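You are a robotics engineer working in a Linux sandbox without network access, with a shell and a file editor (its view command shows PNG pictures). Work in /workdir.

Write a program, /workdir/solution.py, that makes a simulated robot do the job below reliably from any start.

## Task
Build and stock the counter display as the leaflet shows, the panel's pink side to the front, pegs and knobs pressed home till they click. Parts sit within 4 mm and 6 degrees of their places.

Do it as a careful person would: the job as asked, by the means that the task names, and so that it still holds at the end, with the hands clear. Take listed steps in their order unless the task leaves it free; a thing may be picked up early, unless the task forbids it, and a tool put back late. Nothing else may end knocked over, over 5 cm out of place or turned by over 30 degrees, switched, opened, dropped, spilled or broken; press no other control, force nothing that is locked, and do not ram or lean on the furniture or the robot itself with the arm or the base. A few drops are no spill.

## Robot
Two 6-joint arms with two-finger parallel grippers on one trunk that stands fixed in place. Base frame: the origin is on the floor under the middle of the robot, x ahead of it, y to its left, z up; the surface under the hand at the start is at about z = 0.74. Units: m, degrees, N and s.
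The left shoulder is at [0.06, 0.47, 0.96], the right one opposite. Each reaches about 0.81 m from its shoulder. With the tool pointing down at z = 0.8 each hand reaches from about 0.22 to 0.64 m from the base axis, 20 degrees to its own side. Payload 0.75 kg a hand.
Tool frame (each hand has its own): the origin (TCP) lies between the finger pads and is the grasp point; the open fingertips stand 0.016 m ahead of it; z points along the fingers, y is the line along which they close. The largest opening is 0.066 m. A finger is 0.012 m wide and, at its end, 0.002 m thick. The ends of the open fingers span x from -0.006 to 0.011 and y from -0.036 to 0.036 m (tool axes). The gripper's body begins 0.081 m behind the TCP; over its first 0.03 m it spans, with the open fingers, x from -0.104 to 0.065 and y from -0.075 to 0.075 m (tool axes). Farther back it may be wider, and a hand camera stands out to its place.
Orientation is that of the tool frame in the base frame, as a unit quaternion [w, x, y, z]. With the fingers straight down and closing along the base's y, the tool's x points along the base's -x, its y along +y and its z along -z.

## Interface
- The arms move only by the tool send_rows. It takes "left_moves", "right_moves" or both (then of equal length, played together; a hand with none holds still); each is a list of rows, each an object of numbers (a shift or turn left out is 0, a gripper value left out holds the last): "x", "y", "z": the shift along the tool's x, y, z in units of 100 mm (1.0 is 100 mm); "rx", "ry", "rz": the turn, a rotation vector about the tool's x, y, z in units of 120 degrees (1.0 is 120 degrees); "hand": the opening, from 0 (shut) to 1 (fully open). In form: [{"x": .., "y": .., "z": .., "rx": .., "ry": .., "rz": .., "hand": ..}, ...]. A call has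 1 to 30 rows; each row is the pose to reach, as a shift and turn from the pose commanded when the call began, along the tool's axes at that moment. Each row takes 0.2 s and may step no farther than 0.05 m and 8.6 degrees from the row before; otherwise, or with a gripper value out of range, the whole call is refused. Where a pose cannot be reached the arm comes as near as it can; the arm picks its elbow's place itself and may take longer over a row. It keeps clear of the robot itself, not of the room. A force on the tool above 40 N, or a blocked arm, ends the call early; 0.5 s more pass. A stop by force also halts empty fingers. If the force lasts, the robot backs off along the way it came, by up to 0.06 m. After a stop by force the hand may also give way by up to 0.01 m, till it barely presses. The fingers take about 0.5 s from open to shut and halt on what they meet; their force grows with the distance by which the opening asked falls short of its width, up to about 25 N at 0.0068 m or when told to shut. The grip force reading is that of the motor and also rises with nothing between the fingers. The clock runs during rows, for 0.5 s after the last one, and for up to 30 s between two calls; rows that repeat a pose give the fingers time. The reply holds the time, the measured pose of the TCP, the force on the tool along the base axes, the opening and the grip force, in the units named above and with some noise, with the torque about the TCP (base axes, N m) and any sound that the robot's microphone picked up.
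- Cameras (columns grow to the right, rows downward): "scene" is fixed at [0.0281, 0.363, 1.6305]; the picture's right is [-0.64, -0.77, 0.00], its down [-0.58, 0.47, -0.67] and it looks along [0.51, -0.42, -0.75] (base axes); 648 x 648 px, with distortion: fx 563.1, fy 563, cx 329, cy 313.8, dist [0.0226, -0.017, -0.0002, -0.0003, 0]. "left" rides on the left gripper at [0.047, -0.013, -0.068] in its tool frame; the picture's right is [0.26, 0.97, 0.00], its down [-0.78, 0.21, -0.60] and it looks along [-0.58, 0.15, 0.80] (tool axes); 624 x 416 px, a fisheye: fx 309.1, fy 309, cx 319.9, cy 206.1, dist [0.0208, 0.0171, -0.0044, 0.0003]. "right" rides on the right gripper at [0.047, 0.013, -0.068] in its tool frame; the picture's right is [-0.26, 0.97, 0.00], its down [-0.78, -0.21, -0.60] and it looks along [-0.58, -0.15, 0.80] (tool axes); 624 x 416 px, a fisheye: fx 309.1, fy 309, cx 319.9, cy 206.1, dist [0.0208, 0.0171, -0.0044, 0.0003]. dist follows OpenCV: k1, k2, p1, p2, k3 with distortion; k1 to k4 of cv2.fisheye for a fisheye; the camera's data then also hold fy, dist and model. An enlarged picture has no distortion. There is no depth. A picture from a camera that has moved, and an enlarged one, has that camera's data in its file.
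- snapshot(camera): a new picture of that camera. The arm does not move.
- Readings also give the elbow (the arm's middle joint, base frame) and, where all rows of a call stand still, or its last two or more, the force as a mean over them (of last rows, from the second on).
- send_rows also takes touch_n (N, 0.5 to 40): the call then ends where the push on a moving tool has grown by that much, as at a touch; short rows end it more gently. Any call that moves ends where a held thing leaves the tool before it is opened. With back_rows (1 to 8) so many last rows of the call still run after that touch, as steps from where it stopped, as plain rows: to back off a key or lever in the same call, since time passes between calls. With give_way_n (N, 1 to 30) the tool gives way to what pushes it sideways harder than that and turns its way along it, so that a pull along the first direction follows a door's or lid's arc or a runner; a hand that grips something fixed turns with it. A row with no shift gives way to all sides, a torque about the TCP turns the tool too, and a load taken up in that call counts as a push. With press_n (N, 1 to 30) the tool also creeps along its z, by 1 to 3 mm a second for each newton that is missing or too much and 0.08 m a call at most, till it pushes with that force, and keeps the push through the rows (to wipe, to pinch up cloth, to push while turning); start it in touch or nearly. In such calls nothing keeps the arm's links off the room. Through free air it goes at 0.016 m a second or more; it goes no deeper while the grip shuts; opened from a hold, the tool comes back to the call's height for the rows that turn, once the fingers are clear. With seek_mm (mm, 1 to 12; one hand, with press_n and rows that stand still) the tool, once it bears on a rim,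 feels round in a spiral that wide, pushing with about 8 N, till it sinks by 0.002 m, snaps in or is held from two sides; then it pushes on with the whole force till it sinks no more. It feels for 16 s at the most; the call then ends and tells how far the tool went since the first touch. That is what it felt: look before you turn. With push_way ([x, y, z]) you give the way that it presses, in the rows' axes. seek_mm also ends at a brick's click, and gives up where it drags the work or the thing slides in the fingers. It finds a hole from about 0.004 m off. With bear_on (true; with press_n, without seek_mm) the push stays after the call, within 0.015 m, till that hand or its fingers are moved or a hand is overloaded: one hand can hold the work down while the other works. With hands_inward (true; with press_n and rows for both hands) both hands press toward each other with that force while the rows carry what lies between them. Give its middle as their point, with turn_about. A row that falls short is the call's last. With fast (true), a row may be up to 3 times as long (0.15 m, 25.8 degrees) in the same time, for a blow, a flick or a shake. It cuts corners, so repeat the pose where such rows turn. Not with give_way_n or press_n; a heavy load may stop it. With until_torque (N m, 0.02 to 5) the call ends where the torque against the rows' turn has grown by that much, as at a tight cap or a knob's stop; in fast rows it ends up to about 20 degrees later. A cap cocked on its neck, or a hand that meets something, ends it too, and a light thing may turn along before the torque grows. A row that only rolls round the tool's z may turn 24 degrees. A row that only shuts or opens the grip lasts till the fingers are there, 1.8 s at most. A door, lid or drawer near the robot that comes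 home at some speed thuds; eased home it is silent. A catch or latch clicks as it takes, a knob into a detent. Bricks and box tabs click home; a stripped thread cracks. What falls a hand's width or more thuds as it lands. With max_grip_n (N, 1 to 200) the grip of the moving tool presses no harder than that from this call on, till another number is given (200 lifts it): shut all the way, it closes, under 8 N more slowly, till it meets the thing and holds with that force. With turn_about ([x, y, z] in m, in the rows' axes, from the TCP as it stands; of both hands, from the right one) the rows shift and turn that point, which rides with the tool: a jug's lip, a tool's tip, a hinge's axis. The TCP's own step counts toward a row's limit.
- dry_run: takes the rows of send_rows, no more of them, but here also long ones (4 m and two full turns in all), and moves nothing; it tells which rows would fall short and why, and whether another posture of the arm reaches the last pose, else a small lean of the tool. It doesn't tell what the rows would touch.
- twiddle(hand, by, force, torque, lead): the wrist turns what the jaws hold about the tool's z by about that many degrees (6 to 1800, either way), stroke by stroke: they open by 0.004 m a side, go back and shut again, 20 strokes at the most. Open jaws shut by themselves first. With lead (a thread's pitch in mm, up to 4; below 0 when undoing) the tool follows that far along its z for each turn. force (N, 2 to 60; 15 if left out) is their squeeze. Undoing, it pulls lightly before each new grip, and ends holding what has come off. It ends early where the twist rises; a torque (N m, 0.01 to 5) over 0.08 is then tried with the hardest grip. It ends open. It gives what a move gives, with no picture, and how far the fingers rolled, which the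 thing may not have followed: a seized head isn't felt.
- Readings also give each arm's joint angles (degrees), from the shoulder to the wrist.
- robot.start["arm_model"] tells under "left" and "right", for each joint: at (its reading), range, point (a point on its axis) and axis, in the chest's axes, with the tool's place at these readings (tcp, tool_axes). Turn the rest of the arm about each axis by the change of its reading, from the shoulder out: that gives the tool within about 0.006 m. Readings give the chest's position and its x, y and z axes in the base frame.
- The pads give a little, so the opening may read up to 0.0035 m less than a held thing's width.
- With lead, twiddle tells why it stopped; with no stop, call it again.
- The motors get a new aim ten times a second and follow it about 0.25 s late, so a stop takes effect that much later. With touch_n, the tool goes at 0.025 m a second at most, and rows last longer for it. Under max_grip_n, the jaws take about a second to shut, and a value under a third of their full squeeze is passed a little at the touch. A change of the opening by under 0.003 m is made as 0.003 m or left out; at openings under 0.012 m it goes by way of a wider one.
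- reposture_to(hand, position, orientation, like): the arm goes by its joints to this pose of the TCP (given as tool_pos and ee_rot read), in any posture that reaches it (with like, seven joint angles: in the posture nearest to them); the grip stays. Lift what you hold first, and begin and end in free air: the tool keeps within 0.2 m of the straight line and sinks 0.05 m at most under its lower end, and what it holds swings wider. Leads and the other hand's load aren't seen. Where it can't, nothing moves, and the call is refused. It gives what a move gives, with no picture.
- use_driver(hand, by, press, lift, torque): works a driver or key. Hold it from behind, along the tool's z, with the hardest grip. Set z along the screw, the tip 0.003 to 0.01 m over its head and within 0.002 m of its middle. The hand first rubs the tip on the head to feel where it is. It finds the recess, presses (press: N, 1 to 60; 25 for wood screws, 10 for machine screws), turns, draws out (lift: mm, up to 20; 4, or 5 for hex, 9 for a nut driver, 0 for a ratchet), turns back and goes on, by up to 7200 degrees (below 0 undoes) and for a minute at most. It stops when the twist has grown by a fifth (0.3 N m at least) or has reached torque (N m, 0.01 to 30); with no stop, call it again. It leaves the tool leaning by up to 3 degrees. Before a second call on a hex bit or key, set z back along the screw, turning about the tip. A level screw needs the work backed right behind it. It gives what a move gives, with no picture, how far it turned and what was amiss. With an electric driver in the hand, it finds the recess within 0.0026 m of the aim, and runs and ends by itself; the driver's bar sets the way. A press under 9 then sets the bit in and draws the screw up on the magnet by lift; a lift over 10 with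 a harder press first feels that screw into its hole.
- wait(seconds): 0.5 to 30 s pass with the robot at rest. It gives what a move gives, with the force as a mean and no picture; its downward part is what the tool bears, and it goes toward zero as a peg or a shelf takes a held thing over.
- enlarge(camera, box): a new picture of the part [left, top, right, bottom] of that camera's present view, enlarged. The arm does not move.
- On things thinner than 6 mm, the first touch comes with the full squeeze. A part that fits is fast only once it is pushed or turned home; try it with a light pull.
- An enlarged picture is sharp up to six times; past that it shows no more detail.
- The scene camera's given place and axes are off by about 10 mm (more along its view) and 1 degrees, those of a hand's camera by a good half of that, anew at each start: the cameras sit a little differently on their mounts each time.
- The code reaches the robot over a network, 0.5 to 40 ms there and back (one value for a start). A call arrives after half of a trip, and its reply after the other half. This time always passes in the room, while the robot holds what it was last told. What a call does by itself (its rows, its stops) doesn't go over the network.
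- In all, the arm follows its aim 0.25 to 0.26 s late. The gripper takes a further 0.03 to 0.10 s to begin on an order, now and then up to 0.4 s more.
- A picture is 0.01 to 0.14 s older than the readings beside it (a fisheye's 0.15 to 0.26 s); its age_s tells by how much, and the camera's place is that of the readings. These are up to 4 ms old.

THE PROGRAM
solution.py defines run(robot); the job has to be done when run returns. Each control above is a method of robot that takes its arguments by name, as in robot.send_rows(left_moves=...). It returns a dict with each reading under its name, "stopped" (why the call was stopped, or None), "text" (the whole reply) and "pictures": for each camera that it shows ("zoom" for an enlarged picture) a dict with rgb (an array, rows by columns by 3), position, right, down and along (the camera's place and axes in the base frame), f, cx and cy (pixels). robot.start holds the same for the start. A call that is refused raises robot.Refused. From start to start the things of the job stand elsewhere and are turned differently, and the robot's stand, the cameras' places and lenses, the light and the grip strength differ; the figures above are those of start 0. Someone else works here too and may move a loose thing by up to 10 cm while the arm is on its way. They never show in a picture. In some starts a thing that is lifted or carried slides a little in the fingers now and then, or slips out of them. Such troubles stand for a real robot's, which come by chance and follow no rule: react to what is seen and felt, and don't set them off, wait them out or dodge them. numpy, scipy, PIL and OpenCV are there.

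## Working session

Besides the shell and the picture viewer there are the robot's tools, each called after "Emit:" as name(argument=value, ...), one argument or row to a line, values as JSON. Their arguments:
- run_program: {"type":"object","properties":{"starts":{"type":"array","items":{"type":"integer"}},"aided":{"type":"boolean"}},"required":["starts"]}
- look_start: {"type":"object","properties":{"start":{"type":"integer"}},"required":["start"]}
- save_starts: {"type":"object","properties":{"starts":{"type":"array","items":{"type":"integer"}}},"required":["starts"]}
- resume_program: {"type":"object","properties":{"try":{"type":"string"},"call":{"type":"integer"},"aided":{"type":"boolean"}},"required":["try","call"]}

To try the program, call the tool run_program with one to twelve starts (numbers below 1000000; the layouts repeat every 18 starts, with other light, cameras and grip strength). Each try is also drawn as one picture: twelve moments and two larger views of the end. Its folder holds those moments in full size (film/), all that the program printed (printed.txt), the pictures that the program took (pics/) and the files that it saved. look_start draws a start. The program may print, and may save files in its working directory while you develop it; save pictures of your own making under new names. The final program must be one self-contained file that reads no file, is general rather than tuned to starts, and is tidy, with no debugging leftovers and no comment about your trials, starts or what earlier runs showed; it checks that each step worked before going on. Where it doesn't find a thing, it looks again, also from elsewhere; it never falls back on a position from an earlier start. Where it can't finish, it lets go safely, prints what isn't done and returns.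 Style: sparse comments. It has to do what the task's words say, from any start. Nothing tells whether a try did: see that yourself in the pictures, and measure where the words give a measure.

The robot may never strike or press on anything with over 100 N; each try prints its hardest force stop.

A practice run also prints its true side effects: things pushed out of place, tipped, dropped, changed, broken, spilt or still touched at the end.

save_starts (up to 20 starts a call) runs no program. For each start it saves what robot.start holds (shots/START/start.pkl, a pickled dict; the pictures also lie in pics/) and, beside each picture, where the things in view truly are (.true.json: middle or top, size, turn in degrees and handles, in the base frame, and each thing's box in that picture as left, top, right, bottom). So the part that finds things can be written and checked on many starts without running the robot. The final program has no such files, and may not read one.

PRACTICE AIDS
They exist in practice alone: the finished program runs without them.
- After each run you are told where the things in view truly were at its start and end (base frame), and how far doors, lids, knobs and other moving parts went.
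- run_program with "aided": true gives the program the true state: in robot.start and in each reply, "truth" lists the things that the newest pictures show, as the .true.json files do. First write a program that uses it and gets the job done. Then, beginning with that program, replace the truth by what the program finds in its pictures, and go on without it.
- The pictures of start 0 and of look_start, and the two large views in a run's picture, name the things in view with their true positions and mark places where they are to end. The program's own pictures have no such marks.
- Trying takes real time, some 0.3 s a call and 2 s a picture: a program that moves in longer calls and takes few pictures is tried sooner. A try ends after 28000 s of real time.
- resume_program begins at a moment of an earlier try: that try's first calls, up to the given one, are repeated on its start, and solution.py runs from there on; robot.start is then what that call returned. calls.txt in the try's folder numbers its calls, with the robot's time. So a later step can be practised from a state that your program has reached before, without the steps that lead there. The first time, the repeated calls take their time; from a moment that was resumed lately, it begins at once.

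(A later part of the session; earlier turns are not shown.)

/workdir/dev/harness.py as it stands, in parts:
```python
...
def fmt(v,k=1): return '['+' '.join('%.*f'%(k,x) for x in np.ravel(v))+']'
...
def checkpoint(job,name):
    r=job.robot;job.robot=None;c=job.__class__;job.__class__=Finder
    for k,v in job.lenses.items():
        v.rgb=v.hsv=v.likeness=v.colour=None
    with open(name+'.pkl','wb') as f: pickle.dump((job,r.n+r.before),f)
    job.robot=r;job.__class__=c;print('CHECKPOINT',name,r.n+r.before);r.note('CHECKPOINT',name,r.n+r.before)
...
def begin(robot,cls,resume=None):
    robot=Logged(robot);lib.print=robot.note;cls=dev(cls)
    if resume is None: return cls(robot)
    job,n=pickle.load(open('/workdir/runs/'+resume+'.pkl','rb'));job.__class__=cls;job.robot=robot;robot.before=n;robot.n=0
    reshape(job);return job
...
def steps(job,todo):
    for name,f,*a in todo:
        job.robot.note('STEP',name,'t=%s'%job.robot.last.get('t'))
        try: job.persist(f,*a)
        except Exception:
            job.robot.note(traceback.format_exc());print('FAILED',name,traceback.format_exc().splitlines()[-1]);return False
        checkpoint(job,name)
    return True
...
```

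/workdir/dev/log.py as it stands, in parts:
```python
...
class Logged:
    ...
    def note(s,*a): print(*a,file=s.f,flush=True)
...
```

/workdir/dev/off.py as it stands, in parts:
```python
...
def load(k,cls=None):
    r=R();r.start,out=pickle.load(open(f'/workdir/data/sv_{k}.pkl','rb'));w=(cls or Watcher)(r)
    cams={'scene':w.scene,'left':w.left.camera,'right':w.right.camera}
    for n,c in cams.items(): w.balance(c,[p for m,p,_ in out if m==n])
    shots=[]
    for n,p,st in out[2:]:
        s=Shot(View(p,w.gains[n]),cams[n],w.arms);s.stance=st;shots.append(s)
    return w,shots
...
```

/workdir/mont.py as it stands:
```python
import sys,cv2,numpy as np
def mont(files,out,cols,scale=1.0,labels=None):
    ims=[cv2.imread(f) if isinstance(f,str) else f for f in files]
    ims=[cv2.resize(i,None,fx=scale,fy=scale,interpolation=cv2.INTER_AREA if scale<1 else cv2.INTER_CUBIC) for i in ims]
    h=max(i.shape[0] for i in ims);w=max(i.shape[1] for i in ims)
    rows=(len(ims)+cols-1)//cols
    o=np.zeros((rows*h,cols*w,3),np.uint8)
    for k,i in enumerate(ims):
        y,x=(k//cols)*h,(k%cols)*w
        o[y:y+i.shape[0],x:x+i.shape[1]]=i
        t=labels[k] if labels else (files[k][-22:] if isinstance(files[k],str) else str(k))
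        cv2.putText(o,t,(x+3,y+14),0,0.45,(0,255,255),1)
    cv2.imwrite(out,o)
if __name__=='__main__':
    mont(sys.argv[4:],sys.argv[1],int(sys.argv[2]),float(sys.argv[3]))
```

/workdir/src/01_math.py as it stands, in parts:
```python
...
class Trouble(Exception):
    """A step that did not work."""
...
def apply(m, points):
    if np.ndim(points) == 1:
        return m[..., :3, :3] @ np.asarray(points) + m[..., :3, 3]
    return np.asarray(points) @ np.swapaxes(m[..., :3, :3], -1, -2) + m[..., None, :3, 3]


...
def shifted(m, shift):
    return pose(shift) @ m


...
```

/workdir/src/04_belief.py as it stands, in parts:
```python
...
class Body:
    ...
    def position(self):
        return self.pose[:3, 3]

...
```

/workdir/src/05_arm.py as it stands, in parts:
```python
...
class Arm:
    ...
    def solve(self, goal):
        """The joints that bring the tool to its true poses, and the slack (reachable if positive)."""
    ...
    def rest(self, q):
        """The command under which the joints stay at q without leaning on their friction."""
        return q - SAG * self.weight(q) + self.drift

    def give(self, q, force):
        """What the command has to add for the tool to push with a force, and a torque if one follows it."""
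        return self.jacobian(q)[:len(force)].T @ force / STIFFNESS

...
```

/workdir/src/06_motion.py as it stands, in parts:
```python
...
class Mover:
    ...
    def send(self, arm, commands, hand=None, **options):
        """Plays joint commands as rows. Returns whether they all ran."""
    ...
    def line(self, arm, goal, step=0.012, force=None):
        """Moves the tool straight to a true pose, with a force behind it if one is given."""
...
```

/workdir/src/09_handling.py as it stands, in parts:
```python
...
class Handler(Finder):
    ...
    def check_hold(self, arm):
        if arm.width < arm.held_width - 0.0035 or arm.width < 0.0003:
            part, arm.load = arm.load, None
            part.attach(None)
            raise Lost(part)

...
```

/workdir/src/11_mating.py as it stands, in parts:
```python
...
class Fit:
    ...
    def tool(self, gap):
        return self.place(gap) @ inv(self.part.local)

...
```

```bash
cd /workdir; cat > solution.py <<'E'
import sys; sys.path.insert(0,'/workdir/dev')
from harness import *
def run(robot):
    w=begin(robot,Builder);note=w.robot.note;lib.TRIES=4
    def tr(name):
        p=w.robot.snapshot(camera='scene');return [{k:v for k,v in t.items() if k in('centre','yaw','tilt','foot_top_z')} for t in p.get('truth',[]) if name in t['name']]
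    if not steps(w,[('survey',w.survey),('base',w.bring_base)]): return
    w.posts.sort(key=lambda p:-p.position[1])
    if not steps(w,[('post1',w.stand_post,w.posts[1],1),('post2',w.stand_post,w.posts[0],-1)]): return
    old=lib.sheet_grasps
    def sg(depth):
        a,b,c=old(depth);return a,b,c-100*abs(apply(b,TIP)[:,0])
    lib.sheet_grasps=sg
    def lift(arm,height,stuck=0):
        start,name,pull=arm.tool.pose,arm.load.name,4.0;side=np.zeros(3)
        rise=lambda:max(0,(arm.tool.pose-start)[2,3])
        note('  T',tr(name))
        while rise()<stuck and pull<14:
            before=rise();q=arm.solve(shifted(start,before*Z))[0]
            w.send(arm,[arm.rest(q)+arm.give(q,pull*Z+side)]*2)
            d=(arm.tool.pose-start)[:3,3];side[1]-=d[1]*400
            note('  > pull',round(pull,1),round(side[1],1),fmt(d/MM),arm.width,tr(name))
            w.check_hold(arm)
            pull+=1.0 if rise()<before+.003 else .2
        if pull>=14: raise Trouble('stuck')
        w.line(arm,shifted(start,max(height,rise()+.005)*Z),.008);w.check_hold(arm)
    w.lift=lift;lib.TRIES=1
    def go():
        for name,f,*a in (('panel',w.slide_sheet,w.panel,0,132),('header',w.slide_sheet,w.header,132,50)):
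            try: f(*a)
            except Trouble as e: print(name,e);note(e);return
            l=w.lift;del w.lift;checkpoint(w,name);w.lift=l
    go()
E
```

```text
(no output)
```

Emit:
run_program(
  starts=[2,5,7,8,10,16],
  aided=true,
)

```text
start 2: the program ran to its end; ended at 378 s after 223 calls; force stops 0; side effects: none; picture: runs/042_start2/film.png
truly, at the start (base frame, m): display base middle [0.587, -0.096, 0.757], turned 92.0 degrees; grooved post middle [0.555, 0.28, 0.854], turned -180.0 degrees; grooved post middle [0.555, 0.21, 0.854], turned -180.0 degrees; pink peg panel middle [0.746, 0.2, 0.81], turned -90.0 degrees; header sign middle [0.695, 0.2, 0.769], turned -90.0 degrees; red hair tie card middle [0.625, -0.442, 0.784], turned -90.0 degrees; yellow hair tie card middle [0.565, -0.358, 0.784], turned -90.0 degrees; blue hair tie card middle [0.625, -0.358, 0.784], turned -90.0 degrees; purple hair tie card middle [0.565, -0.442, 0.784], turned -90.0 degrees; black elastics tub middle [0.367, -0.21, 0.761], turned 113.0 degrees; orange elastics tub middle [0.333, -0.005, 0.761], turned -173.0 degrees; green elastics tub middle [0.455, 0.006, 0.761], turned -105.0 degrees; pink post knob middle [0.461, 0.35, 0.752], turned -140.0 degrees; pink post knob middle [0.457, 0.2, 0.76], turned -107.0 degrees; display peg middle [0.466, -0.331, 0.761], turned -90.0 degrees; display peg middle [0.466, -0.377, 0.761], turned -90.0 degrees
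truly, at the end (base frame, m): display base middle [0.361, -0.017, 0.757], turned -90.0 degrees; grooved post middle [0.409, 0.125, 0.858], turned -90.0 degrees; grooved post middle [0.409, -0.159, 0.858], turned 90.0 degrees; pink peg panel middle [0.746, 0.2, 0.81], turned -90.0 degrees; header sign middle [0.695, 0.2, 0.769], turned -90.0 degrees; yellow hair tie card middle [0.565, -0.358, 0.784], turned -90.0 degrees; blue hair tie card middle [0.625, -0.358, 0.784], turned -90.0 degrees; purple hair tie card middle [0.565, -0.442, 0.784], turned -90.0 degrees; black elastics tub middle [0.362, -0.368, 0.761], turned 53.0 degrees; orange elastics tub middle [0.325, 0.234, 0.761], turned 126.0 degrees; green elastics tub middle [0.36, 0.312, 0.761], turned -45.0 degrees; pink post knob middle [0.461, 0.35, 0.752], turned -140.0 degrees; pink post knob middle [0.264, 0.291, 0.752], turned -48.0 degrees; display peg middle [0.466, -0.331, 0.761], turned -90.0 degrees; display peg middle [0.466, -0.377, 0.761], turned -90.0 degrees; display peg middle [0.466, -0.423, 0.761], turned -90.0 degrees
CHECKPOINT survey 25
CHECKPOINT base 145
CHECKPOINT post1 175
CHECKPOINT post2 217
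panel the panel is not where it was

start 5: the program ran to its end; ended at 370 s after 225 calls; force stops 1, the hardest at 40 N; side effects: none; picture: runs/042_start5/film.png
truly, at the start (base frame, m): display base middle [0.585, -0.051, 0.757], turned -91.0 degrees; grooved post middle [0.555, 0.28, 0.854], turned -180.0 degrees; grooved post middle [0.555, 0.21, 0.854], turned -180.0 degrees; pink peg panel middle [0.746, 0.2, 0.81], turned -90.0 degrees; header sign middle [0.695, 0.2, 0.769], turned -90.0 degrees; red hair tie card middle [0.625, -0.442, 0.784], turned -90.0 degrees; yellow hair tie card middle [0.565, -0.358, 0.784], turned -90.0 degrees; blue hair tie card middle [0.625, -0.358, 0.784], turned -90.0 degrees; purple hair tie card middle [0.565, -0.442, 0.784], turned -90.0 degrees; black elastics tub middle [0.337, 0.014, 0.761], turned 135.0 degrees; orange elastics tub middle [0.682, -0.354, 0.761], turned 120.0 degrees; green elastics tub middle [0.339, 0.194, 0.761], turned 75.0 degrees; pink post knob middle [0.444, 0.238, 0.76], turned 45.0 degrees; pink post knob middle [0.416, 0.014, 0.752], turned 173.0 degrees; display peg middle [0.466, -0.331, 0.761], turned -90.0 degrees; display peg middle [0.466, -0.377, 0.761], turned -90.0 degrees
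truly, at the end (base frame, m): display base middle [0.355, -0.014, 0.757], turned -90.0 degrees; grooved post middle [0.404, 0.128, 0.858], turned -91.0 degrees; grooved post middle [0.402, -0.156, 0.858], turned 89.0 degrees; pink peg panel middle [0.746, 0.2, 0.81], turned -90.0 degrees; header sign middle [0.695, 0.2, 0.769], turned -90.0 degrees; red hair tie card middle [0.625, -0.442, 0.784], turned -90.0 degrees; yellow hair tie card middle [0.565, -0.358, 0.784], turned -90.0 degrees; blue hair tie card middle [0.625, -0.358, 0.784], turned -90.0 degrees; purple hair tie card middle [0.565, -0.442, 0.784], turned -90.0 degrees; black elastics tub middle [0.261, 0.236, 0.761], turned 166.0 degrees; orange elastics tub middle [0.682, -0.354, 0.761], turned 120.0 degrees; green elastics tub middle [0.361, 0.234, 0.761], turned 15.0 degrees; pink post knob middle [0.444, 0.238, 0.76], turned 45.0 degrees; pink post knob middle [0.381, 0.316, 0.752], turned 113.0 degrees; display peg middle [0.466, -0.331, 0.761], turned -90.0 degrees; display peg middle [0.466, -0.377, 0.761], turned -90.0 degrees
CHECKPOINT survey 25
CHECKPOINT base 133
CHECKPOINT post1 186
CHECKPOINT post2 224
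panel no free way for the left arm

start 7: the program ran to its end; ended at 316 s after 200 calls; force stops 1, the hardest at 40 N; side effects: show panel is still touched; picture: runs/042_start7/film.png
truly, at the start (base frame, m): display base middle [0.593, -0.125, 0.757], turned -93.0 degrees; grooved post middle [0.555, 0.28, 0.854], turned -180.0 degrees; grooved post middle [0.555, 0.21, 0.854], turned -180.0 degrees; pink peg panel middle [0.746, 0.2, 0.81], turned -90.0 degrees; header sign middle [0.695, 0.2, 0.769], turned -90.0 degrees; red hair tie card middle [0.625, -0.442, 0.784], turned -90.0 degrees; yellow hair tie card middle [0.565, -0.358, 0.784], turned -90.0 degrees; blue hair tie card middle [0.625, -0.358, 0.784], turned -90.0 degrees; purple hair tie card middle [0.565, -0.442, 0.784], turned -90.0 degrees; black elastics tub middle [0.414, -0.186, 0.761], turned -135.0 degrees; orange elastics tub middle [0.426, -0.077, 0.761], turned 47.0 degrees; green elastics tub middle [0.57, 0.105, 0.761], turned 68.0 degrees; pink post knob middle [0.457, 0.251, 0.76], turned -91.0 degrees; pink post knob middle [0.457, 0.197, 0.76], turned -93.0 degrees; display peg middle [0.466, -0.331, 0.761], turned -90.0 degrees; display peg middle [0.466, -0.377, 0.761], turned -90.0 degrees
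truly, at the end (base frame, m): display base middle [0.358, -0.014, 0.757], turned -88.0 degrees; grooved post middle [0.402, 0.129, 0.858], turned -88.0 degrees; grooved post middle [0.411, -0.154, 0.858], turned 93.0 degrees; pink peg panel middle [0.746, 0.2, 0.826], turned -90.0 degrees; header sign middle [0.695, 0.2, 0.769], turned -90.0 degrees; red hair tie card middle [0.625, -0.442, 0.784], turned -90.0 degrees; yellow hair tie card middle [0.565, -0.358, 0.784], turned -90.0 degrees; blue hair tie card middle [0.625, -0.358, 0.784], turned -90.0 degrees; purple hair tie card middle [0.565, -0.442, 0.784], turned -90.0 degrees; black elastics tub middle [0.382, -0.342, 0.761], turned -165.0 degrees; orange elastics tub middle [0.26, -0.266, 0.761], turned 16.0 degrees; green elastics tub middle [0.377, 0.237, 0.761], turned 98.0 degrees; pink post knob middle [0.457, 0.251, 0.76], turned -91.0 degrees; pink post knob middle [0.457, 0.197, 0.76], turned -93.0 degrees; display peg middle [0.466, -0.331, 0.761], turned -90.0 degrees; display peg middle [0.466, -0.377, 0.761], turned -90.0 degrees
CHECKPOINT survey 25
CHECKPOINT base 97
CHECKPOINT post1 129
CHECKPOINT post2 159
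panel stuck

start 8: the program ran to its end; ended at 433 s after 296 calls; force stops 1, the hardest at 40 N; side effects: show panel is still touched; picture: runs/042_start8/film.png
truly, at the start (base frame, m): display base middle [0.581, -0.136, 0.757], turned -88.0 degrees; grooved post middle [0.555, 0.28, 0.854], turned -180.0 degrees; grooved post middle [0.555, 0.21, 0.854], turned -180.0 degrees; pink peg panel middle [0.746, 0.2, 0.81], turned -90.0 degrees; header sign middle [0.695, 0.2, 0.769], turned -90.0 degrees; red hair tie card middle [0.625, -0.442, 0.784], turned -90.0 degrees; yellow hair tie card middle [0.565, -0.358, 0.784], turned -90.0 degrees; blue hair tie card middle [0.625, -0.358, 0.784], turned -90.0 degrees; purple hair tie card middle [0.565, -0.442, 0.784], turned -90.0 degrees; black elastics tub middle [0.612, 0.084, 0.761], turned -1.0 degrees; orange elastics tub middle [0.452, -0.024, 0.761], turned -113.0 degrees; green elastics tub middle [0.398, 0.326, 0.761], turned -108.0 degrees; pink post knob middle [0.45, 0.242, 0.76], turned -169.0 degrees; pink post knob middle [0.455, 0.185, 0.76], turned -163.0 degrees; display peg middle [0.466, -0.331, 0.761], turned -90.0 degrees; display peg middle [0.466, -0.377, 0.761], turned -90.0 degrees
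truly, at the end (base frame, m): display base middle [0.362, -0.009, 0.757], turned -88.0 degrees; grooved post middle [0.406, 0.134, 0.858], turned -88.0 degrees; grooved post middle [0.414, -0.15, 0.858], turned 92.0 degrees; pink peg panel middle [0.745, 0.199, 0.814], turned -90.0 degrees; header sign middle [0.695, 0.2, 0.769], turned -90.0 degrees; red hair tie card middle [0.625, -0.442, 0.784], turned -90.0 degrees; yellow hair tie card middle [0.565, -0.358, 0.784], turned -90.0 degrees; blue hair tie card middle [0.625, -0.358, 0.784], turned -90.0 degrees; purple hair tie card middle [0.565, -0.442, 0.784], turned -90.0 degrees; black elastics tub middle [0.373, 0.24, 0.761], turned 29.0 degrees; orange elastics tub middle [0.336, -0.298, 0.761], turned -172.0 degrees; green elastics tub middle [0.398, 0.326, 0.761], turned -108.0 degrees; pink post knob middle [0.45, 0.242, 0.76], turned -169.0 degrees; pink post knob middle [0.292, 0.262, 0.752], turned -133.0 degrees; display peg middle [0.466, -0.331, 0.761], turned -90.0 degrees; display peg middle [0.466, -0.377, 0.761], turned -90.0 degrees
CHECKPOINT survey 25
CHECKPOINT base 134
CHECKPOINT post1 227
CHECKPOINT post2 266
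panel stuck

start 10: the program ran to its end; ended at 449 s after 299 calls; force stops 1, the hardest at 40 N; side effects: show panel is still touched; picture: runs/042_start10/film.png
truly, at the start (base frame, m): display base middle [0.531, -0.116, 0.757], turned 85.0 degrees; grooved post middle [0.555, 0.28, 0.854], turned -180.0 degrees; grooved post middle [0.555, 0.21, 0.854], turned -180.0 degrees; pink peg panel middle [0.746, 0.2, 0.81], turned -90.0 degrees; header sign middle [0.695, 0.2, 0.769], turned -90.0 degrees; red hair tie card middle [0.625, -0.442, 0.784], turned -90.0 degrees; yellow hair tie card middle [0.565, -0.358, 0.784], turned -90.0 degrees; blue hair tie card middle [0.625, -0.358, 0.784], turned -90.0 degrees; purple hair tie card middle [0.565, -0.442, 0.784], turned -90.0 degrees; black elastics tub middle [0.36, -0.265, 0.761], turned -139.0 degrees; orange elastics tub middle [0.381, -0.408, 0.761], turned 151.0 degrees; green elastics tub middle [0.398, 0.005, 0.761], turned 162.0 degrees; pink post knob middle [0.46, 0.248, 0.76], turned -90.0 degrees; pink post knob middle [0.327, 0.016, 0.752], turned -31.0 degrees; display peg middle [0.466, -0.331, 0.761], turned -90.0 degrees; display peg middle [0.466, -0.377, 0.761], turned -90.0 degrees
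truly, at the end (base frame, m): display base middle [0.367, -0.011, 0.757], turned -88.0 degrees; grooved post middle [0.41, 0.132, 0.858], turned -88.0 degrees; grooved post middle [0.419, -0.151, 0.858], turned 92.0 degrees; pink peg panel middle [0.746, 0.199, 0.821], turned -90.0 degrees; header sign middle [0.695, 0.2, 0.769], turned -90.0 degrees; red hair tie card middle [0.625, -0.442, 0.784], turned -90.0 degrees; yellow hair tie card middle [0.565, -0.358, 0.784], turned -90.0 degrees; blue hair tie card middle [0.625, -0.358, 0.784], turned -90.0 degrees; purple hair tie card middle [0.565, -0.442, 0.784], turned -90.0 degrees; black elastics tub middle [0.327, -0.341, 0.761], turned -168.0 degrees; orange elastics tub middle [0.381, -0.408, 0.761], turned 151.0 degrees; green elastics tub middle [0.324, 0.238, 0.761], turned 102.0 degrees; pink post knob middle [0.46, 0.248, 0.76], turned -90.0 degrees; pink post knob middle [0.386, 0.318, 0.752], turned -81.0 degrees; display peg middle [0.466, -0.331, 0.761], turned -90.0 degrees; display peg middle [0.466, -0.377, 0.761], turned -90.0 degrees
CHECKPOINT survey 25
CHECKPOINT base 145
CHECKPOINT post1 225
CHECKPOINT post2 266
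panel stuck

start 16: the program ran to its end; ended at 463 s after 309 calls; force stops 1, the hardest at 40 N; side effects: show sign is still touched; picture: runs/042_start16/film.png
truly, at the start (base frame, m): display base middle [0.557, -0.015, 0.757], turned -89.0 degrees; grooved post middle [0.555, 0.33, 0.854], turned -180.0 degrees; grooved post middle [0.555, 0.26, 0.854], turned -180.0 degrees; pink peg panel middle [0.746, 0.25, 0.81], turned -90.0 degrees; header sign middle [0.695, 0.25, 0.769], turned -90.0 degrees; red hair tie card middle [0.625, -0.392, 0.784], turned -90.0 degrees; yellow hair tie card middle [0.565, -0.308, 0.784], turned -90.0 degrees; blue hair tie card middle [0.625, -0.308, 0.784], turned -90.0 degrees; purple hair tie card middle [0.565, -0.392, 0.784], turned -90.0 degrees; black elastics tub middle [0.428, 0.07, 0.761], turned -54.0 degrees; orange elastics tub middle [0.351, 0.0, 0.761], turned 4.0 degrees; green elastics tub middle [0.345, -0.297, 0.761], turned -43.0 degrees; pink post knob middle [0.446, 0.381, 0.752], turned -178.0 degrees; pink post knob middle [0.456, 0.18, 0.752], turned -132.0 degrees; display peg middle [0.466, -0.281, 0.761], turned -90.0 degrees; display peg middle [0.466, -0.327, 0.761], turned -90.0 degrees
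truly, at the end (base frame, m): display base middle [0.362, -0.014, 0.757], turned -92.0 degrees; grooved post middle [0.413, 0.127, 0.858], turned -92.0 degrees; grooved post middle [0.406, -0.157, 0.858], turned 88.0 degrees; pink peg panel middle [0.409, -0.015, 0.84], turned -91.0 degrees; header sign middle [0.693, 0.248, 0.779], turned -90.0 degrees; red hair tie card middle [0.625, -0.392, 0.784], turned -90.0 degrees; yellow hair tie card middle [0.565, -0.308, 0.784], turned -90.0 degrees; blue hair tie card middle [0.625, -0.308, 0.784], turned -90.0 degrees; purple hair tie card middle [0.565, -0.392, 0.784], turned -90.0 degrees; black elastics tub middle [0.379, 0.276, 0.761], turned -113.0 degrees; orange elastics tub middle [0.261, -0.264, 0.761], turned -25.0 degrees; green elastics tub middle [0.345, -0.297, 0.761], turned -43.0 degrees; pink post knob middle [0.446, 0.381, 0.752], turned -178.0 degrees; pink post knob middle [0.296, 0.295, 0.752], turned 168.0 degrees; display peg middle [0.466, -0.281, 0.761], turned -90.0 degrees; display peg middle [0.466, -0.327, 0.761], turned -90.0 degrees
CHECKPOINT survey 25
CHECKPOINT base 113
CHECKPOINT post1 174
CHECKPOINT post2 203
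CHECKPOINT panel 277
header stuck
```

```bash
cd /workdir; for k in 2 7 8 10 16; do echo "== $k"; ./lg 042_start$k | awk '/CHECKPOINT post2/{f=1} f' | grep "GRASP\|  T \|pull\|^the\|stuck" | sed "s/'centre'://; s/'yaw'://; s/'tilt'://; s/'foot_top_z'://" ; done
```

```text
== 2
GRASP panel left [-1.8 -5.6 -8.7] z [0.50 0.53 -0.68] x [-0.82 0.04 -0.57] -9.77
the panel is not where it was
== 7
GRASP panel left [-1.9 -3.5 -8.4] z [0.50 0.54 -0.68] x [-0.82 0.03 -0.57] -9.55
  T [{ [0.744, 0.2, 0.81],  -90.0,  95,  [0.744, 0.876]}]
  > pull 4.0 0.0 [0.4 -0.1 0.0] 0.0113 [{ [0.745, 0.2, 0.81],  -90.0,  95,  [0.744, 0.876]}]
  > pull 5.0 0.7 [-0.2 -1.7 3.2] 0.0109 [{ [0.744, 0.199, 0.812],  -90.0,  95,  [0.744, 0.88]}]
  > pull 5.2 1.6 [0.0 -2.2 5.3] 0.0105 [{ [0.744, 0.198, 0.814],  -90.0,  95,  [0.746, 0.882]}]
  > pull 6.2 2.5 [-0.1 -2.2 5.9] 0.0105 [{ [0.744, 0.198, 0.815],  -90.0,  95,  [0.747, 0.883]}]
  > pull 7.2 3.3 [0.1 -2.0 6.3] 0.0105 [{ [0.744, 0.198, 0.815],  -90.0,  95,  [0.747, 0.883]}]
  > pull 8.2 3.8 [0.3 -1.3 6.9] 0.0105 [{ [0.744, 0.199, 0.816],  -90.0,  95,  [0.748, 0.884]}]
  > pull 9.2 3.9 [2.0 -0.1 10.9] 0.0109 [{ [0.745, 0.2, 0.819],  -90.0,  94,  [0.752, 0.887]}]
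  > pull 9.4 3.6 [2.4 0.7 14.1] 0.0105 [{ [0.746, 0.201, 0.822],  -90.0,  94,  [0.755, 0.89]}]
  > pull 9.6 3.2 [2.2 1.1 15.2] 0.0105 [{ [0.745, 0.201, 0.823],  -90.0,  94,  [0.756, 0.891]}]
  > pull 10.6 2.7 [2.6 1.2 16.1] 0.0105 [{ [0.746, 0.201, 0.824],  -90.0,  93,  [0.756, 0.892]}]
  > pull 11.6 2.4 [2.6 0.8 17.0] 0.0109 [{ [0.746, 0.201, 0.825],  -90.0,  93,  [0.757, 0.893]}]
  > pull 12.6 2.1 [2.8 0.7 16.7] 0.0109 [{ [0.746, 0.2, 0.825],  -90.0,  93,  [0.757, 0.893]}]
  > pull 13.6 2.1 [2.9 -0.1 17.8] 0.0109 [{ [0.746, 0.2, 0.826],  -90.0,  93,  [0.757, 0.894]}]
stuck
== 8
GRASP panel left [17.3 -2.0 -8.2] z [0.60 0.55 -0.58] x [-0.71 0.03 -0.71] -12.14
  T [{ [0.744, 0.2, 0.81],  -90.0,  95,  [0.744, 0.876]}]
  > pull 4.0 0.0 [-0.0 -0.1 0.0] 0.0132 [{ [0.744, 0.2, 0.81],  -90.0,  95,  [0.744, 0.876]}]
  > pull 5.0 0.2 [0.5 -0.5 0.7] 0.0126 [{ [0.744, 0.2, 0.81],  -90.0,  95,  [0.744, 0.876]}]
  > pull 6.0 0.5 [0.6 -0.7 3.3] 0.011 [{ [0.745, 0.2, 0.81],  -90.0,  94,  [0.744, 0.876]}]
  > pull 7.0 0.8 [0.6 -0.9 3.6] 0.0108 [{ [0.745, 0.2, 0.81],  -90.0,  94,  [0.744, 0.876]}]
  > pull 8.0 1.2 [0.5 -1.0 3.8] 0.0108 [{ [0.745, 0.199, 0.81],  -90.0,  94,  [0.744, 0.876]}]
  > pull 9.0 1.8 [0.6 -1.3 4.6] 0.0108 [{ [0.745, 0.199, 0.811],  -90.0,  94,  [0.745, 0.877]}]
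  > pull 10.0 2.1 [0.8 -0.9 5.0] 0.0108 [{ [0.745, 0.199, 0.812],  -90.0,  94,  [0.745, 0.878]}]
  > pull 11.0 2.5 [1.1 -0.9 5.9] 0.0108 [{ [0.745, 0.199, 0.812],  -90.0,  94,  [0.746, 0.879]}]
  > pull 12.0 2.8 [1.2 -0.8 6.4] 0.0108 [{ [0.745, 0.199, 0.813],  -90.0,  94,  [0.746, 0.88]}]
  > pull 13.0 3.2 [1.8 -1.0 8.2] 0.0108 [{ [0.745, 0.199, 0.814],  -90.0,  94,  [0.746, 0.881]}]
stuck
== 10
GRASP panel left [-1.6 -3.2 -8.6] z [0.50 0.51 -0.70] x [-0.82 0.03 -0.57] -10.02
  T [{ [0.744, 0.2, 0.81],  -90.0,  96,  [0.744, 0.876]}]
  > pull 4.0 0.2 [0.4 -0.4 0.4] 0.0117 [{ [0.744, 0.2, 0.81],  -90.0,  95,  [0.744, 0.876]}]
  > pull 5.0 0.4 [0.2 -0.5 0.5] 0.0117 [{ [0.744, 0.2, 0.81],  -90.0,  95,  [0.744, 0.876]}]
  > pull 6.0 0.8 [0.1 -1.2 0.9] 0.0117 [{ [0.744, 0.199, 0.81],  -90.0,  95,  [0.744, 0.876]}]
  > pull 7.0 1.6 [-0.5 -1.8 2.7] 0.0113 [{ [0.744, 0.198, 0.812],  -90.0,  96,  [0.746, 0.878]}]
  > pull 8.0 2.4 [0.2 -2.0 4.0] 0.0113 [{ [0.744, 0.198, 0.813],  -90.0,  95,  [0.747, 0.879]}]
  > pull 9.0 3.3 [0.2 -2.3 7.3] 0.0113 [{ [0.744, 0.197, 0.816],  -90.0,  95,  [0.749, 0.882]}]
  > pull 9.2 3.8 [1.2 -1.3 6.3] 0.0113 [{ [0.744, 0.198, 0.815],  -90.0,  95,  [0.748, 0.882]}]
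  > pull 10.2 4.1 [1.2 -0.7 5.8] 0.0113 [{ [0.744, 0.198, 0.814],  -90.0,  95,  [0.746, 0.882]}]
  > pull 11.2 4.3 [0.9 -0.3 6.0] 0.0113 [{ [0.744, 0.199, 0.814],  -90.0,  95,  [0.746, 0.882]}]
  > pull 12.2 4.2 [1.6 0.2 7.0] 0.0113 [{ [0.745, 0.199, 0.815],  -90.0,  94,  [0.747, 0.883]}]
  > pull 13.2 3.8 [3.0 1.0 12.4] 0.0113 [{ [0.746, 0.199, 0.82],  -90.0,  94,  [0.751, 0.889]}]
  > pull 13.4 3.4 [3.0 1.0 12.9] 0.0113 [{ [0.746, 0.199, 0.821],  -90.0,  94,  [0.752, 0.889]}]
stuck
== 16
GRASP panel left [18.2 -2.7 -9.0] z [0.64 0.46 -0.62] x [-0.71 0.04 -0.71] -10.63
  T [{ [0.744, 0.25, 0.81],  -90.0,  95,  [0.744, 0.876]}]
  > pull 4.0 0.1 [-0.3 -0.2 0.1] 0.0122 [{ [0.744, 0.25, 0.81],  -90.0,  95,  [0.744, 0.876]}]
  > pull 5.0 0.4 [-0.9 -0.7 1.2] 0.012 [{ [0.744, 0.249, 0.811],  -90.0,  95,  [0.745, 0.877]}]
  > pull 6.0 1.0 [-0.3 -1.7 4.9] 0.0118 [{ [0.744, 0.248, 0.814],  -90.0,  95,  [0.748, 0.881]}]
  > pull 6.2 1.8 [-0.3 -1.8 5.2] 0.0118 [{ [0.744, 0.248, 0.814],  -90.0,  95,  [0.748, 0.881]}]
  > pull 7.2 2.5 [-0.0 -1.8 8.2] 0.0117 [{ [0.744, 0.248, 0.817],  -90.0,  95,  [0.751, 0.883]}]
  > pull 8.2 3.2 [-0.2 -1.8 8.8] 0.0117 [{ [0.744, 0.248, 0.818],  -90.0,  95,  [0.751, 0.884]}]
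  > pull 9.2 3.8 [0.3 -1.4 9.5] 0.0118 [{ [0.744, 0.248, 0.818],  -90.0,  95,  [0.751, 0.885]}]
  > pull 10.2 3.7 [2.1 0.3 12.0] 0.0114 [{ [0.745, 0.249, 0.82],  -90.0,  93,  [0.751, 0.888]}]
  > pull 11.2 3.2 [2.8 1.2 14.7] 0.0112 [{ [0.746, 0.249, 0.822],  -90.0,  93,  [0.752, 0.891]}]
  > pull 12.2 2.5 [3.0 1.7 15.9] 0.0112 [{ [0.746, 0.249, 0.823],  -90.0,  93,  [0.752, 0.893]}]
  > pull 13.2 0.7 [6.3 4.6 34.4] 0.0045 [{ [0.769, 0.252, 0.842],  -75.0,  112,  [0.765, 0.919]}]
GRASP header left [-0.3 -0.3 -10.2] z [0.41 0.24 -0.88] x [0.91 -0.02 0.42] -3.35
  T [{ [0.694, 0.25, 0.769],  -90.0,  5,  [0.744, 0.794]}]
  > pull 4.0 0.0 [-0.5 -0.1 0.3] 0.0051 [{ [0.693, 0.25, 0.769],  -90.0,  6,  [0.744, 0.794]}]
  > pull 5.0 0.1 [-0.7 -0.2 0.5] 0.0051 [{ [0.693, 0.25, 0.769],  -90.0,  6,  [0.744, 0.794]}]
  > pull 6.0 0.2 [-1.2 -0.3 1.2] 0.005 [{ [0.693, 0.25, 0.77],  -90.0,  7,  [0.745, 0.795]}]
  > pull 7.0 0.4 [-0.9 -0.3 1.2] 0.0051 [{ [0.693, 0.25, 0.77],  -90.0,  6,  [0.745, 0.795]}]
  > pull 8.0 0.5 [-0.9 -0.4 1.4] 0.0051 [{ [0.693, 0.25, 0.77],  -90.0,  6,  [0.745, 0.795]}]
  > pull 9.0 1.2 [-0.7 -1.6 6.4] 0.0051 [{ [0.693, 0.249, 0.775],  -90.0,  6,  [0.746, 0.804]}]
  > pull 9.2 1.9 [-1.2 -2.0 8.5] 0.005 [{ [0.693, 0.248, 0.777],  -90.0,  7,  [0.749, 0.806]}]
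  > pull 10.2 2.7 [-1.5 -2.0 9.4] 0.005 [{ [0.693, 0.248, 0.778],  -90.0,  7,  [0.75, 0.807]}]
  > pull 11.2 3.5 [-3.4 -1.9 9.2] 0.0045 [{ [0.692, 0.248, 0.778],  -90.0,  10,  [0.75, 0.806]}]
  > pull 12.2 4.2 [-0.7 -1.8 9.7] 0.0051 [{ [0.693, 0.248, 0.778],  -90.0,  6,  [0.75, 0.806]}]
  > pull 13.2 5.0 [-0.5 -1.8 10.2] 0.0053 [{ [0.693, 0.248, 0.779],  -90.0,  6,  [0.751, 0.807]}]
stuck
```

```bash
cd /workdir; ./lg 042_start2 | awk '/CHECKPOINT post2/{f=1} f' | head -30; ./lg 042_start5 | awk '/CHECKPOINT post2/{f=1} f' | head; for k in 2 5 7 8 10 16; do echo == $k; ./lg 042_start$k | grep "^the\|^no \|^STEP\|stopped\|^out" | cut -c1-200; done
```

```text
CHECKPOINT post2 217
GRASP panel left [-1.8 -5.6 -8.7] z [0.50 0.53 -0.68] x [-0.82 0.04 -0.57] -9.77
#218 reposture_to {'hand': 'left'} [0.3658, 0.1364, 0.8394] F[1.7, -1.3, -2.8] w0.0381 g0.1 head pan, tilt: [-6.9, 52.1]
#219 {'left': 30} [0.5307, 0.1408, 1.0313] F[-13.7, 6.5, -3.0] w0.05 g0.0 head pan, tilt: [-6.9, 52.1]
#220 {'left': 10} [0.7136, 0.2368, 0.9155] F[7.3, -2.0, 0.7] w0.05 g0.1 head pan, tilt: [-6.9, 52.1]
   see 0221_049_l panel 0.55 139 [1.4 -0.7 -0.9][0.3 -0.4 -0.3]
#222 {'left': 6} [0.7254, 0.2266, 0.8974] F[-24.9, 5.0, 0.2] w0.05 g0.0 head pan, tilt: [-6.9, 52.1]
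   see 0223_050_l panel 0.45 118 [-0.4 0.2 0.9][0.0 0.0 -0.1]
the panel is not where it was
CHECKPOINT post2 224
GRASP panel left [-1.3 -3.2 -8.6] z [0.50 0.51 -0.70] x [-0.82 0.03 -0.57] -9.32
#225 reposture_to {'hand': 'left'} [0.3594, 0.1279, 0.8431] F[1.8, -3.2, -2.7] w0.0381 g0.0 
no free way for the left arm
== 2
STEP survey t=0.0
STEP base t=47.3
STEP post1 t=245.5
STEP post2 t=300.9
the panel is not where it was
== 5
STEP survey t=0.0
STEP base t=47.5
#87 {'right': 7} [0.5129, -0.1297, 0.7842] F[-28.4, -22.5, -0.3] w0.0126 g32.5  stopped in row 2 (right hand): the force on the tool passed its limit at 40 N 
STEP post1 t=234.4
STEP post2 t=310.6
no free way for the left arm
== 7
STEP survey t=0.0
STEP base t=47.0
STEP post1 t=173.6
STEP post2 t=227.1
#195 {'left': 2} [0.7396, 0.2137, 0.8989] F[6.9, -1.5, -0.3] w0.0109 g33.8  stopped in row 2 (left hand): the force on the tool passed its limit at 40 N 
== 8
STEP survey t=0.0
STEP base t=47.0
STEP post1 t=230.8
STEP post2 t=345.0
#295 {'left': 2} [0.7382, 0.1828, 0.8842] F[-18.5, 5.3, -0.2] w0.0108 g33.0  stopped in row 2 (left hand): the force on the tool passed its limit at 40 N 
== 10
STEP survey t=0.0
STEP base t=47.1
the knob is not where it was
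STEP post1 t=251.2
STEP post2 t=355.6
#288 {'left': 2} [0.7329, 0.2023, 0.8836] F[15.8, -3.8, 2.1] w0.0113 g31.9  stopped in row 2 (left hand): the force on the tool passed its limit at 40 N 
== 16
STEP survey t=0.0
STEP base t=47.5
the orange tub is not where it was
STEP post1 t=216.0
the post does not go home
STEP post2 t=306.4
#304 {'left': 2} [0.6846, 0.2547, 0.8003] F[-26.3, 6.2, 0.0] w0.0045 g33.0  stopped in row 2 (left hand): the force on the tool passed its limit at 40 N 
```

```bash
cd /workdir; python3 mont.py v/a.png 2 1 runs/042_start2/ov/0221* runs/042_start2/ov/0223*; ./lg 042_start8 | awk '/STEP post1/{f=1} /STEP post2/{f=0} f' | grep "  > " | cut -c1-130 | head -70
```

```text
  > regarded post aside [1.8 3.1 -0.0] gaps [48.5] sd [0.80 0.91 0.65] tilt [-0.4 0.2 0.8]
  > seen post aside [0.7 -0.6 -0.0] gaps [5.3] sd [0.50 0.61 0.50] tilt [-0.1 -0.1 -0.1]
  > eased post aside [1.5 1.0 -0.0] gaps [3.2] sd [0.50 0.62 0.50] tilt [0.1 -0.2 0.1]
  > eased post aside [0.7 2.2 -0.0] gaps [0.2] sd [0.52 0.63 0.51] tilt [-0.0 -0.3 -0.0]
  > eased post aside [2.4 -0.6 -0.0] gaps [3.3] sd [0.53 0.64 0.52] tilt [-0.5 0.2 0.1]
  > eased post aside [-1.3 2.3 0.0] gaps [-1.6] sd [0.54 0.65 0.53] tilt [0.4 -0.3 0.3]
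  > pecked post aside [-1.7 -1.0 0.0] gaps [-1.8] sd [0.56 0.66 0.55] tilt [0.2 0.4 -0.2]
  > seen post aside [-2.0 -1.9 0.0] gaps [-0.8] sd [0.46 0.57 0.45] tilt [0.4 0.8 -0.7]
  > seen post aside [1.9 -0.1 -0.0] gaps [6.1] sd [0.39 0.48 0.39] tilt [-0.4 -0.2 0.0]
  > eased post aside [1.5 -0.3 -0.0] gaps [4.4] sd [0.42 0.50 0.42] tilt [-0.2 0.2 0.2]
  > eased post aside [-0.8 0.3 0.0] gaps [1.7] sd [0.43 0.51 0.42] tilt [0.2 0.0 -0.1]
  > eased post aside [-0.7 0.6 0.0] gaps [1.5] sd [0.43 0.51 0.42] tilt [0.2 -0.0 -0.1]
  > eased post aside [1.2 0.2 -0.0] gaps [4.0] sd [0.45 0.53 0.44] tilt [0.2 -0.1 0.3]
  > pecked post aside [0.8 -2.8 -0.0] gaps [-0.8] sd [0.51 0.57 0.49] tilt [-0.0 0.8 0.2]
  > seen post aside [0.6 -3.1 -0.0] gaps [-0.7] sd [0.43 0.55 0.41] tilt [0.1 1.0 -0.0]
  > seen post aside [0.8 0.8 0.0] gaps [4.3] sd [0.36 0.44 0.35] tilt [-0.3 -0.4 0.1]
  > eased post aside [0.7 0.5 0.0] gaps [4.0] sd [0.39 0.45 0.37] tilt [-0.1 -0.1 -0.1]
  > eased post aside [-0.2 0.0 0.0] gaps [2.7] sd [0.39 0.46 0.38] tilt [-0.0 -0.1 -0.1]
  > pecked post aside [2.2 -1.2 -0.0] gaps [-2.2] sd [0.44 0.50 0.43] tilt [-0.1 0.6 0.3]
  > seen post aside [1.9 -0.5 -0.0] gaps [-2.2] sd [0.41 0.54 0.39] tilt [0.1 0.4 0.0]
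  > seen post aside [2.3 -0.1 -0.0] gaps [6.6] sd [0.35 0.42 0.34] tilt [-1.0 -0.3 0.2]
  > eased post aside [0.9 -2.7 -0.0] gaps [6.2] sd [0.39 0.46 0.38] tilt [-0.3 0.5 -0.0]
  > eased post aside [0.8 -0.1 -0.0] gaps [2.2] sd [0.40 0.46 0.39] tilt [-0.1 0.0 -0.1]
  > eased post aside [-1.8 2.0 0.0] gaps [0.0] sd [0.41 0.47 0.40] tilt [0.4 -0.3 0.0]
  > eased post aside [-0.2 -0.2 -0.0] gaps [1.5] sd [0.42 0.48 0.41] tilt [-0.0 0.1 -0.1]
  > pecked post aside [0.2 -2.6 -0.0] gaps [-0.2] sd [0.46 0.51 0.44] tilt [0.2 0.8 0.4]
  > seen post aside [-0.1 -2.9 -0.0] gaps [-0.6] sd [0.40 0.52 0.38] tilt [0.3 1.0 0.2]
  > seen post aside [-1.9 -0.6 -0.0] gaps [5.9] sd [0.34 0.42 0.33] tilt [0.1 -0.2 0.2]
  > eased post aside [-0.4 -0.8 -0.0] gaps [4.1] sd [0.37 0.44 0.36] tilt [0.2 0.1 -0.0]
  > eased post aside [0.7 -0.3 -0.0] gaps [3.5] sd [0.38 0.45 0.37] tilt [0.2 0.0 0.1]
  > pecked post aside [1.0 -1.1 -0.0] gaps [-2.2] sd [0.42 0.48 0.40] tilt [0.1 0.3 0.4]
  > seen post aside [0.7 -0.1 -0.0] gaps [-2.4] sd [0.46 0.67 0.41] tilt [0.2 -0.1 0.2]
  > seen post aside [1.6 -2.6 -0.0] gaps [9.7] sd [0.27 0.30 0.27] tilt [-0.3 0.2 0.6]
  > eased post aside [-0.8 -0.1 -0.0] gaps [3.9] sd [0.33 0.35 0.32] tilt [0.1 0.0 0.1]
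  > pecked post aside [1.5 -0.9 -0.0] gaps [-2.2] sd [0.37 0.40 0.36] tilt [-0.1 0.3 0.4]
  > seen post aside [1.3 -0.0 0.0] gaps [-2.4] sd [0.45 0.65 0.39] tilt [-0.1 0.1 0.3]
  > seen post aside [0.0 -0.5 -0.0] gaps [6.3] sd [0.32 0.37 0.30] tilt [-0.4 0.1 0.1]
  > eased post aside [0.4 0.6 0.0] gaps [4.3] sd [0.33 0.38 0.31] tilt [-0.1 -0.0 0.0]
  > pecked post aside [0.3 -0.9 -0.0] gaps [-5.4] sd [0.39 0.43 0.36] tilt [-0.3 0.1 -0.1]
  > seen post aside [1.0 0.8 0.0] gaps [-3.4] sd [0.45 0.65 0.40] tilt [-0.5 -0.6 -0.2]
  > seen post aside [-0.4 -0.4 -0.0] gaps [4.1] sd [0.34 0.40 0.31] tilt [-0.0 0.5 -0.1]
  > eased post aside [-2.5 0.4 -0.0] gaps [2.2] sd [0.36 0.42 0.34] tilt [0.3 -0.0 -0.3]
  > eased post aside [0.4 -1.0 -0.0] gaps [1.0] sd [0.38 0.44 0.36] tilt [-0.0 0.2 0.1]
  > eased post aside [0.5 -0.8 -0.0] gaps [3.0] sd [0.39 0.45 0.37] tilt [-0.2 0.2 -0.0]
  > eased post aside [0.3 0.9 0.0] gaps [0.4] sd [0.41 0.46 0.38] tilt [0.0 -0.2 -0.1]
  > pecked post aside [0.4 0.6 0.0] gaps [-4.8] sd [0.43 0.48 0.40] tilt [-0.2 -0.2 -0.2]
  > seen post aside [0.3 0.6 0.0] gaps [-5.5] sd [0.46 0.67 0.41] tilt [-0.1 -0.1 -0.2]
  > pushed post aside [0.3 1.0 0.0] gaps [-25.9] sd [0.54 0.73 0.49] tilt [-0.3 0.0 -0.2]
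  > seen post aside [0.7 0.9 0.0] gaps [-25.9] sd [0.55 0.84 0.85] tilt [-0.4 0.0 -0.3]
  > left post ((0.73709506), (175.42862)) [-0.0 -0.1 0.5][-0.0 -0.0 -0.0]
```

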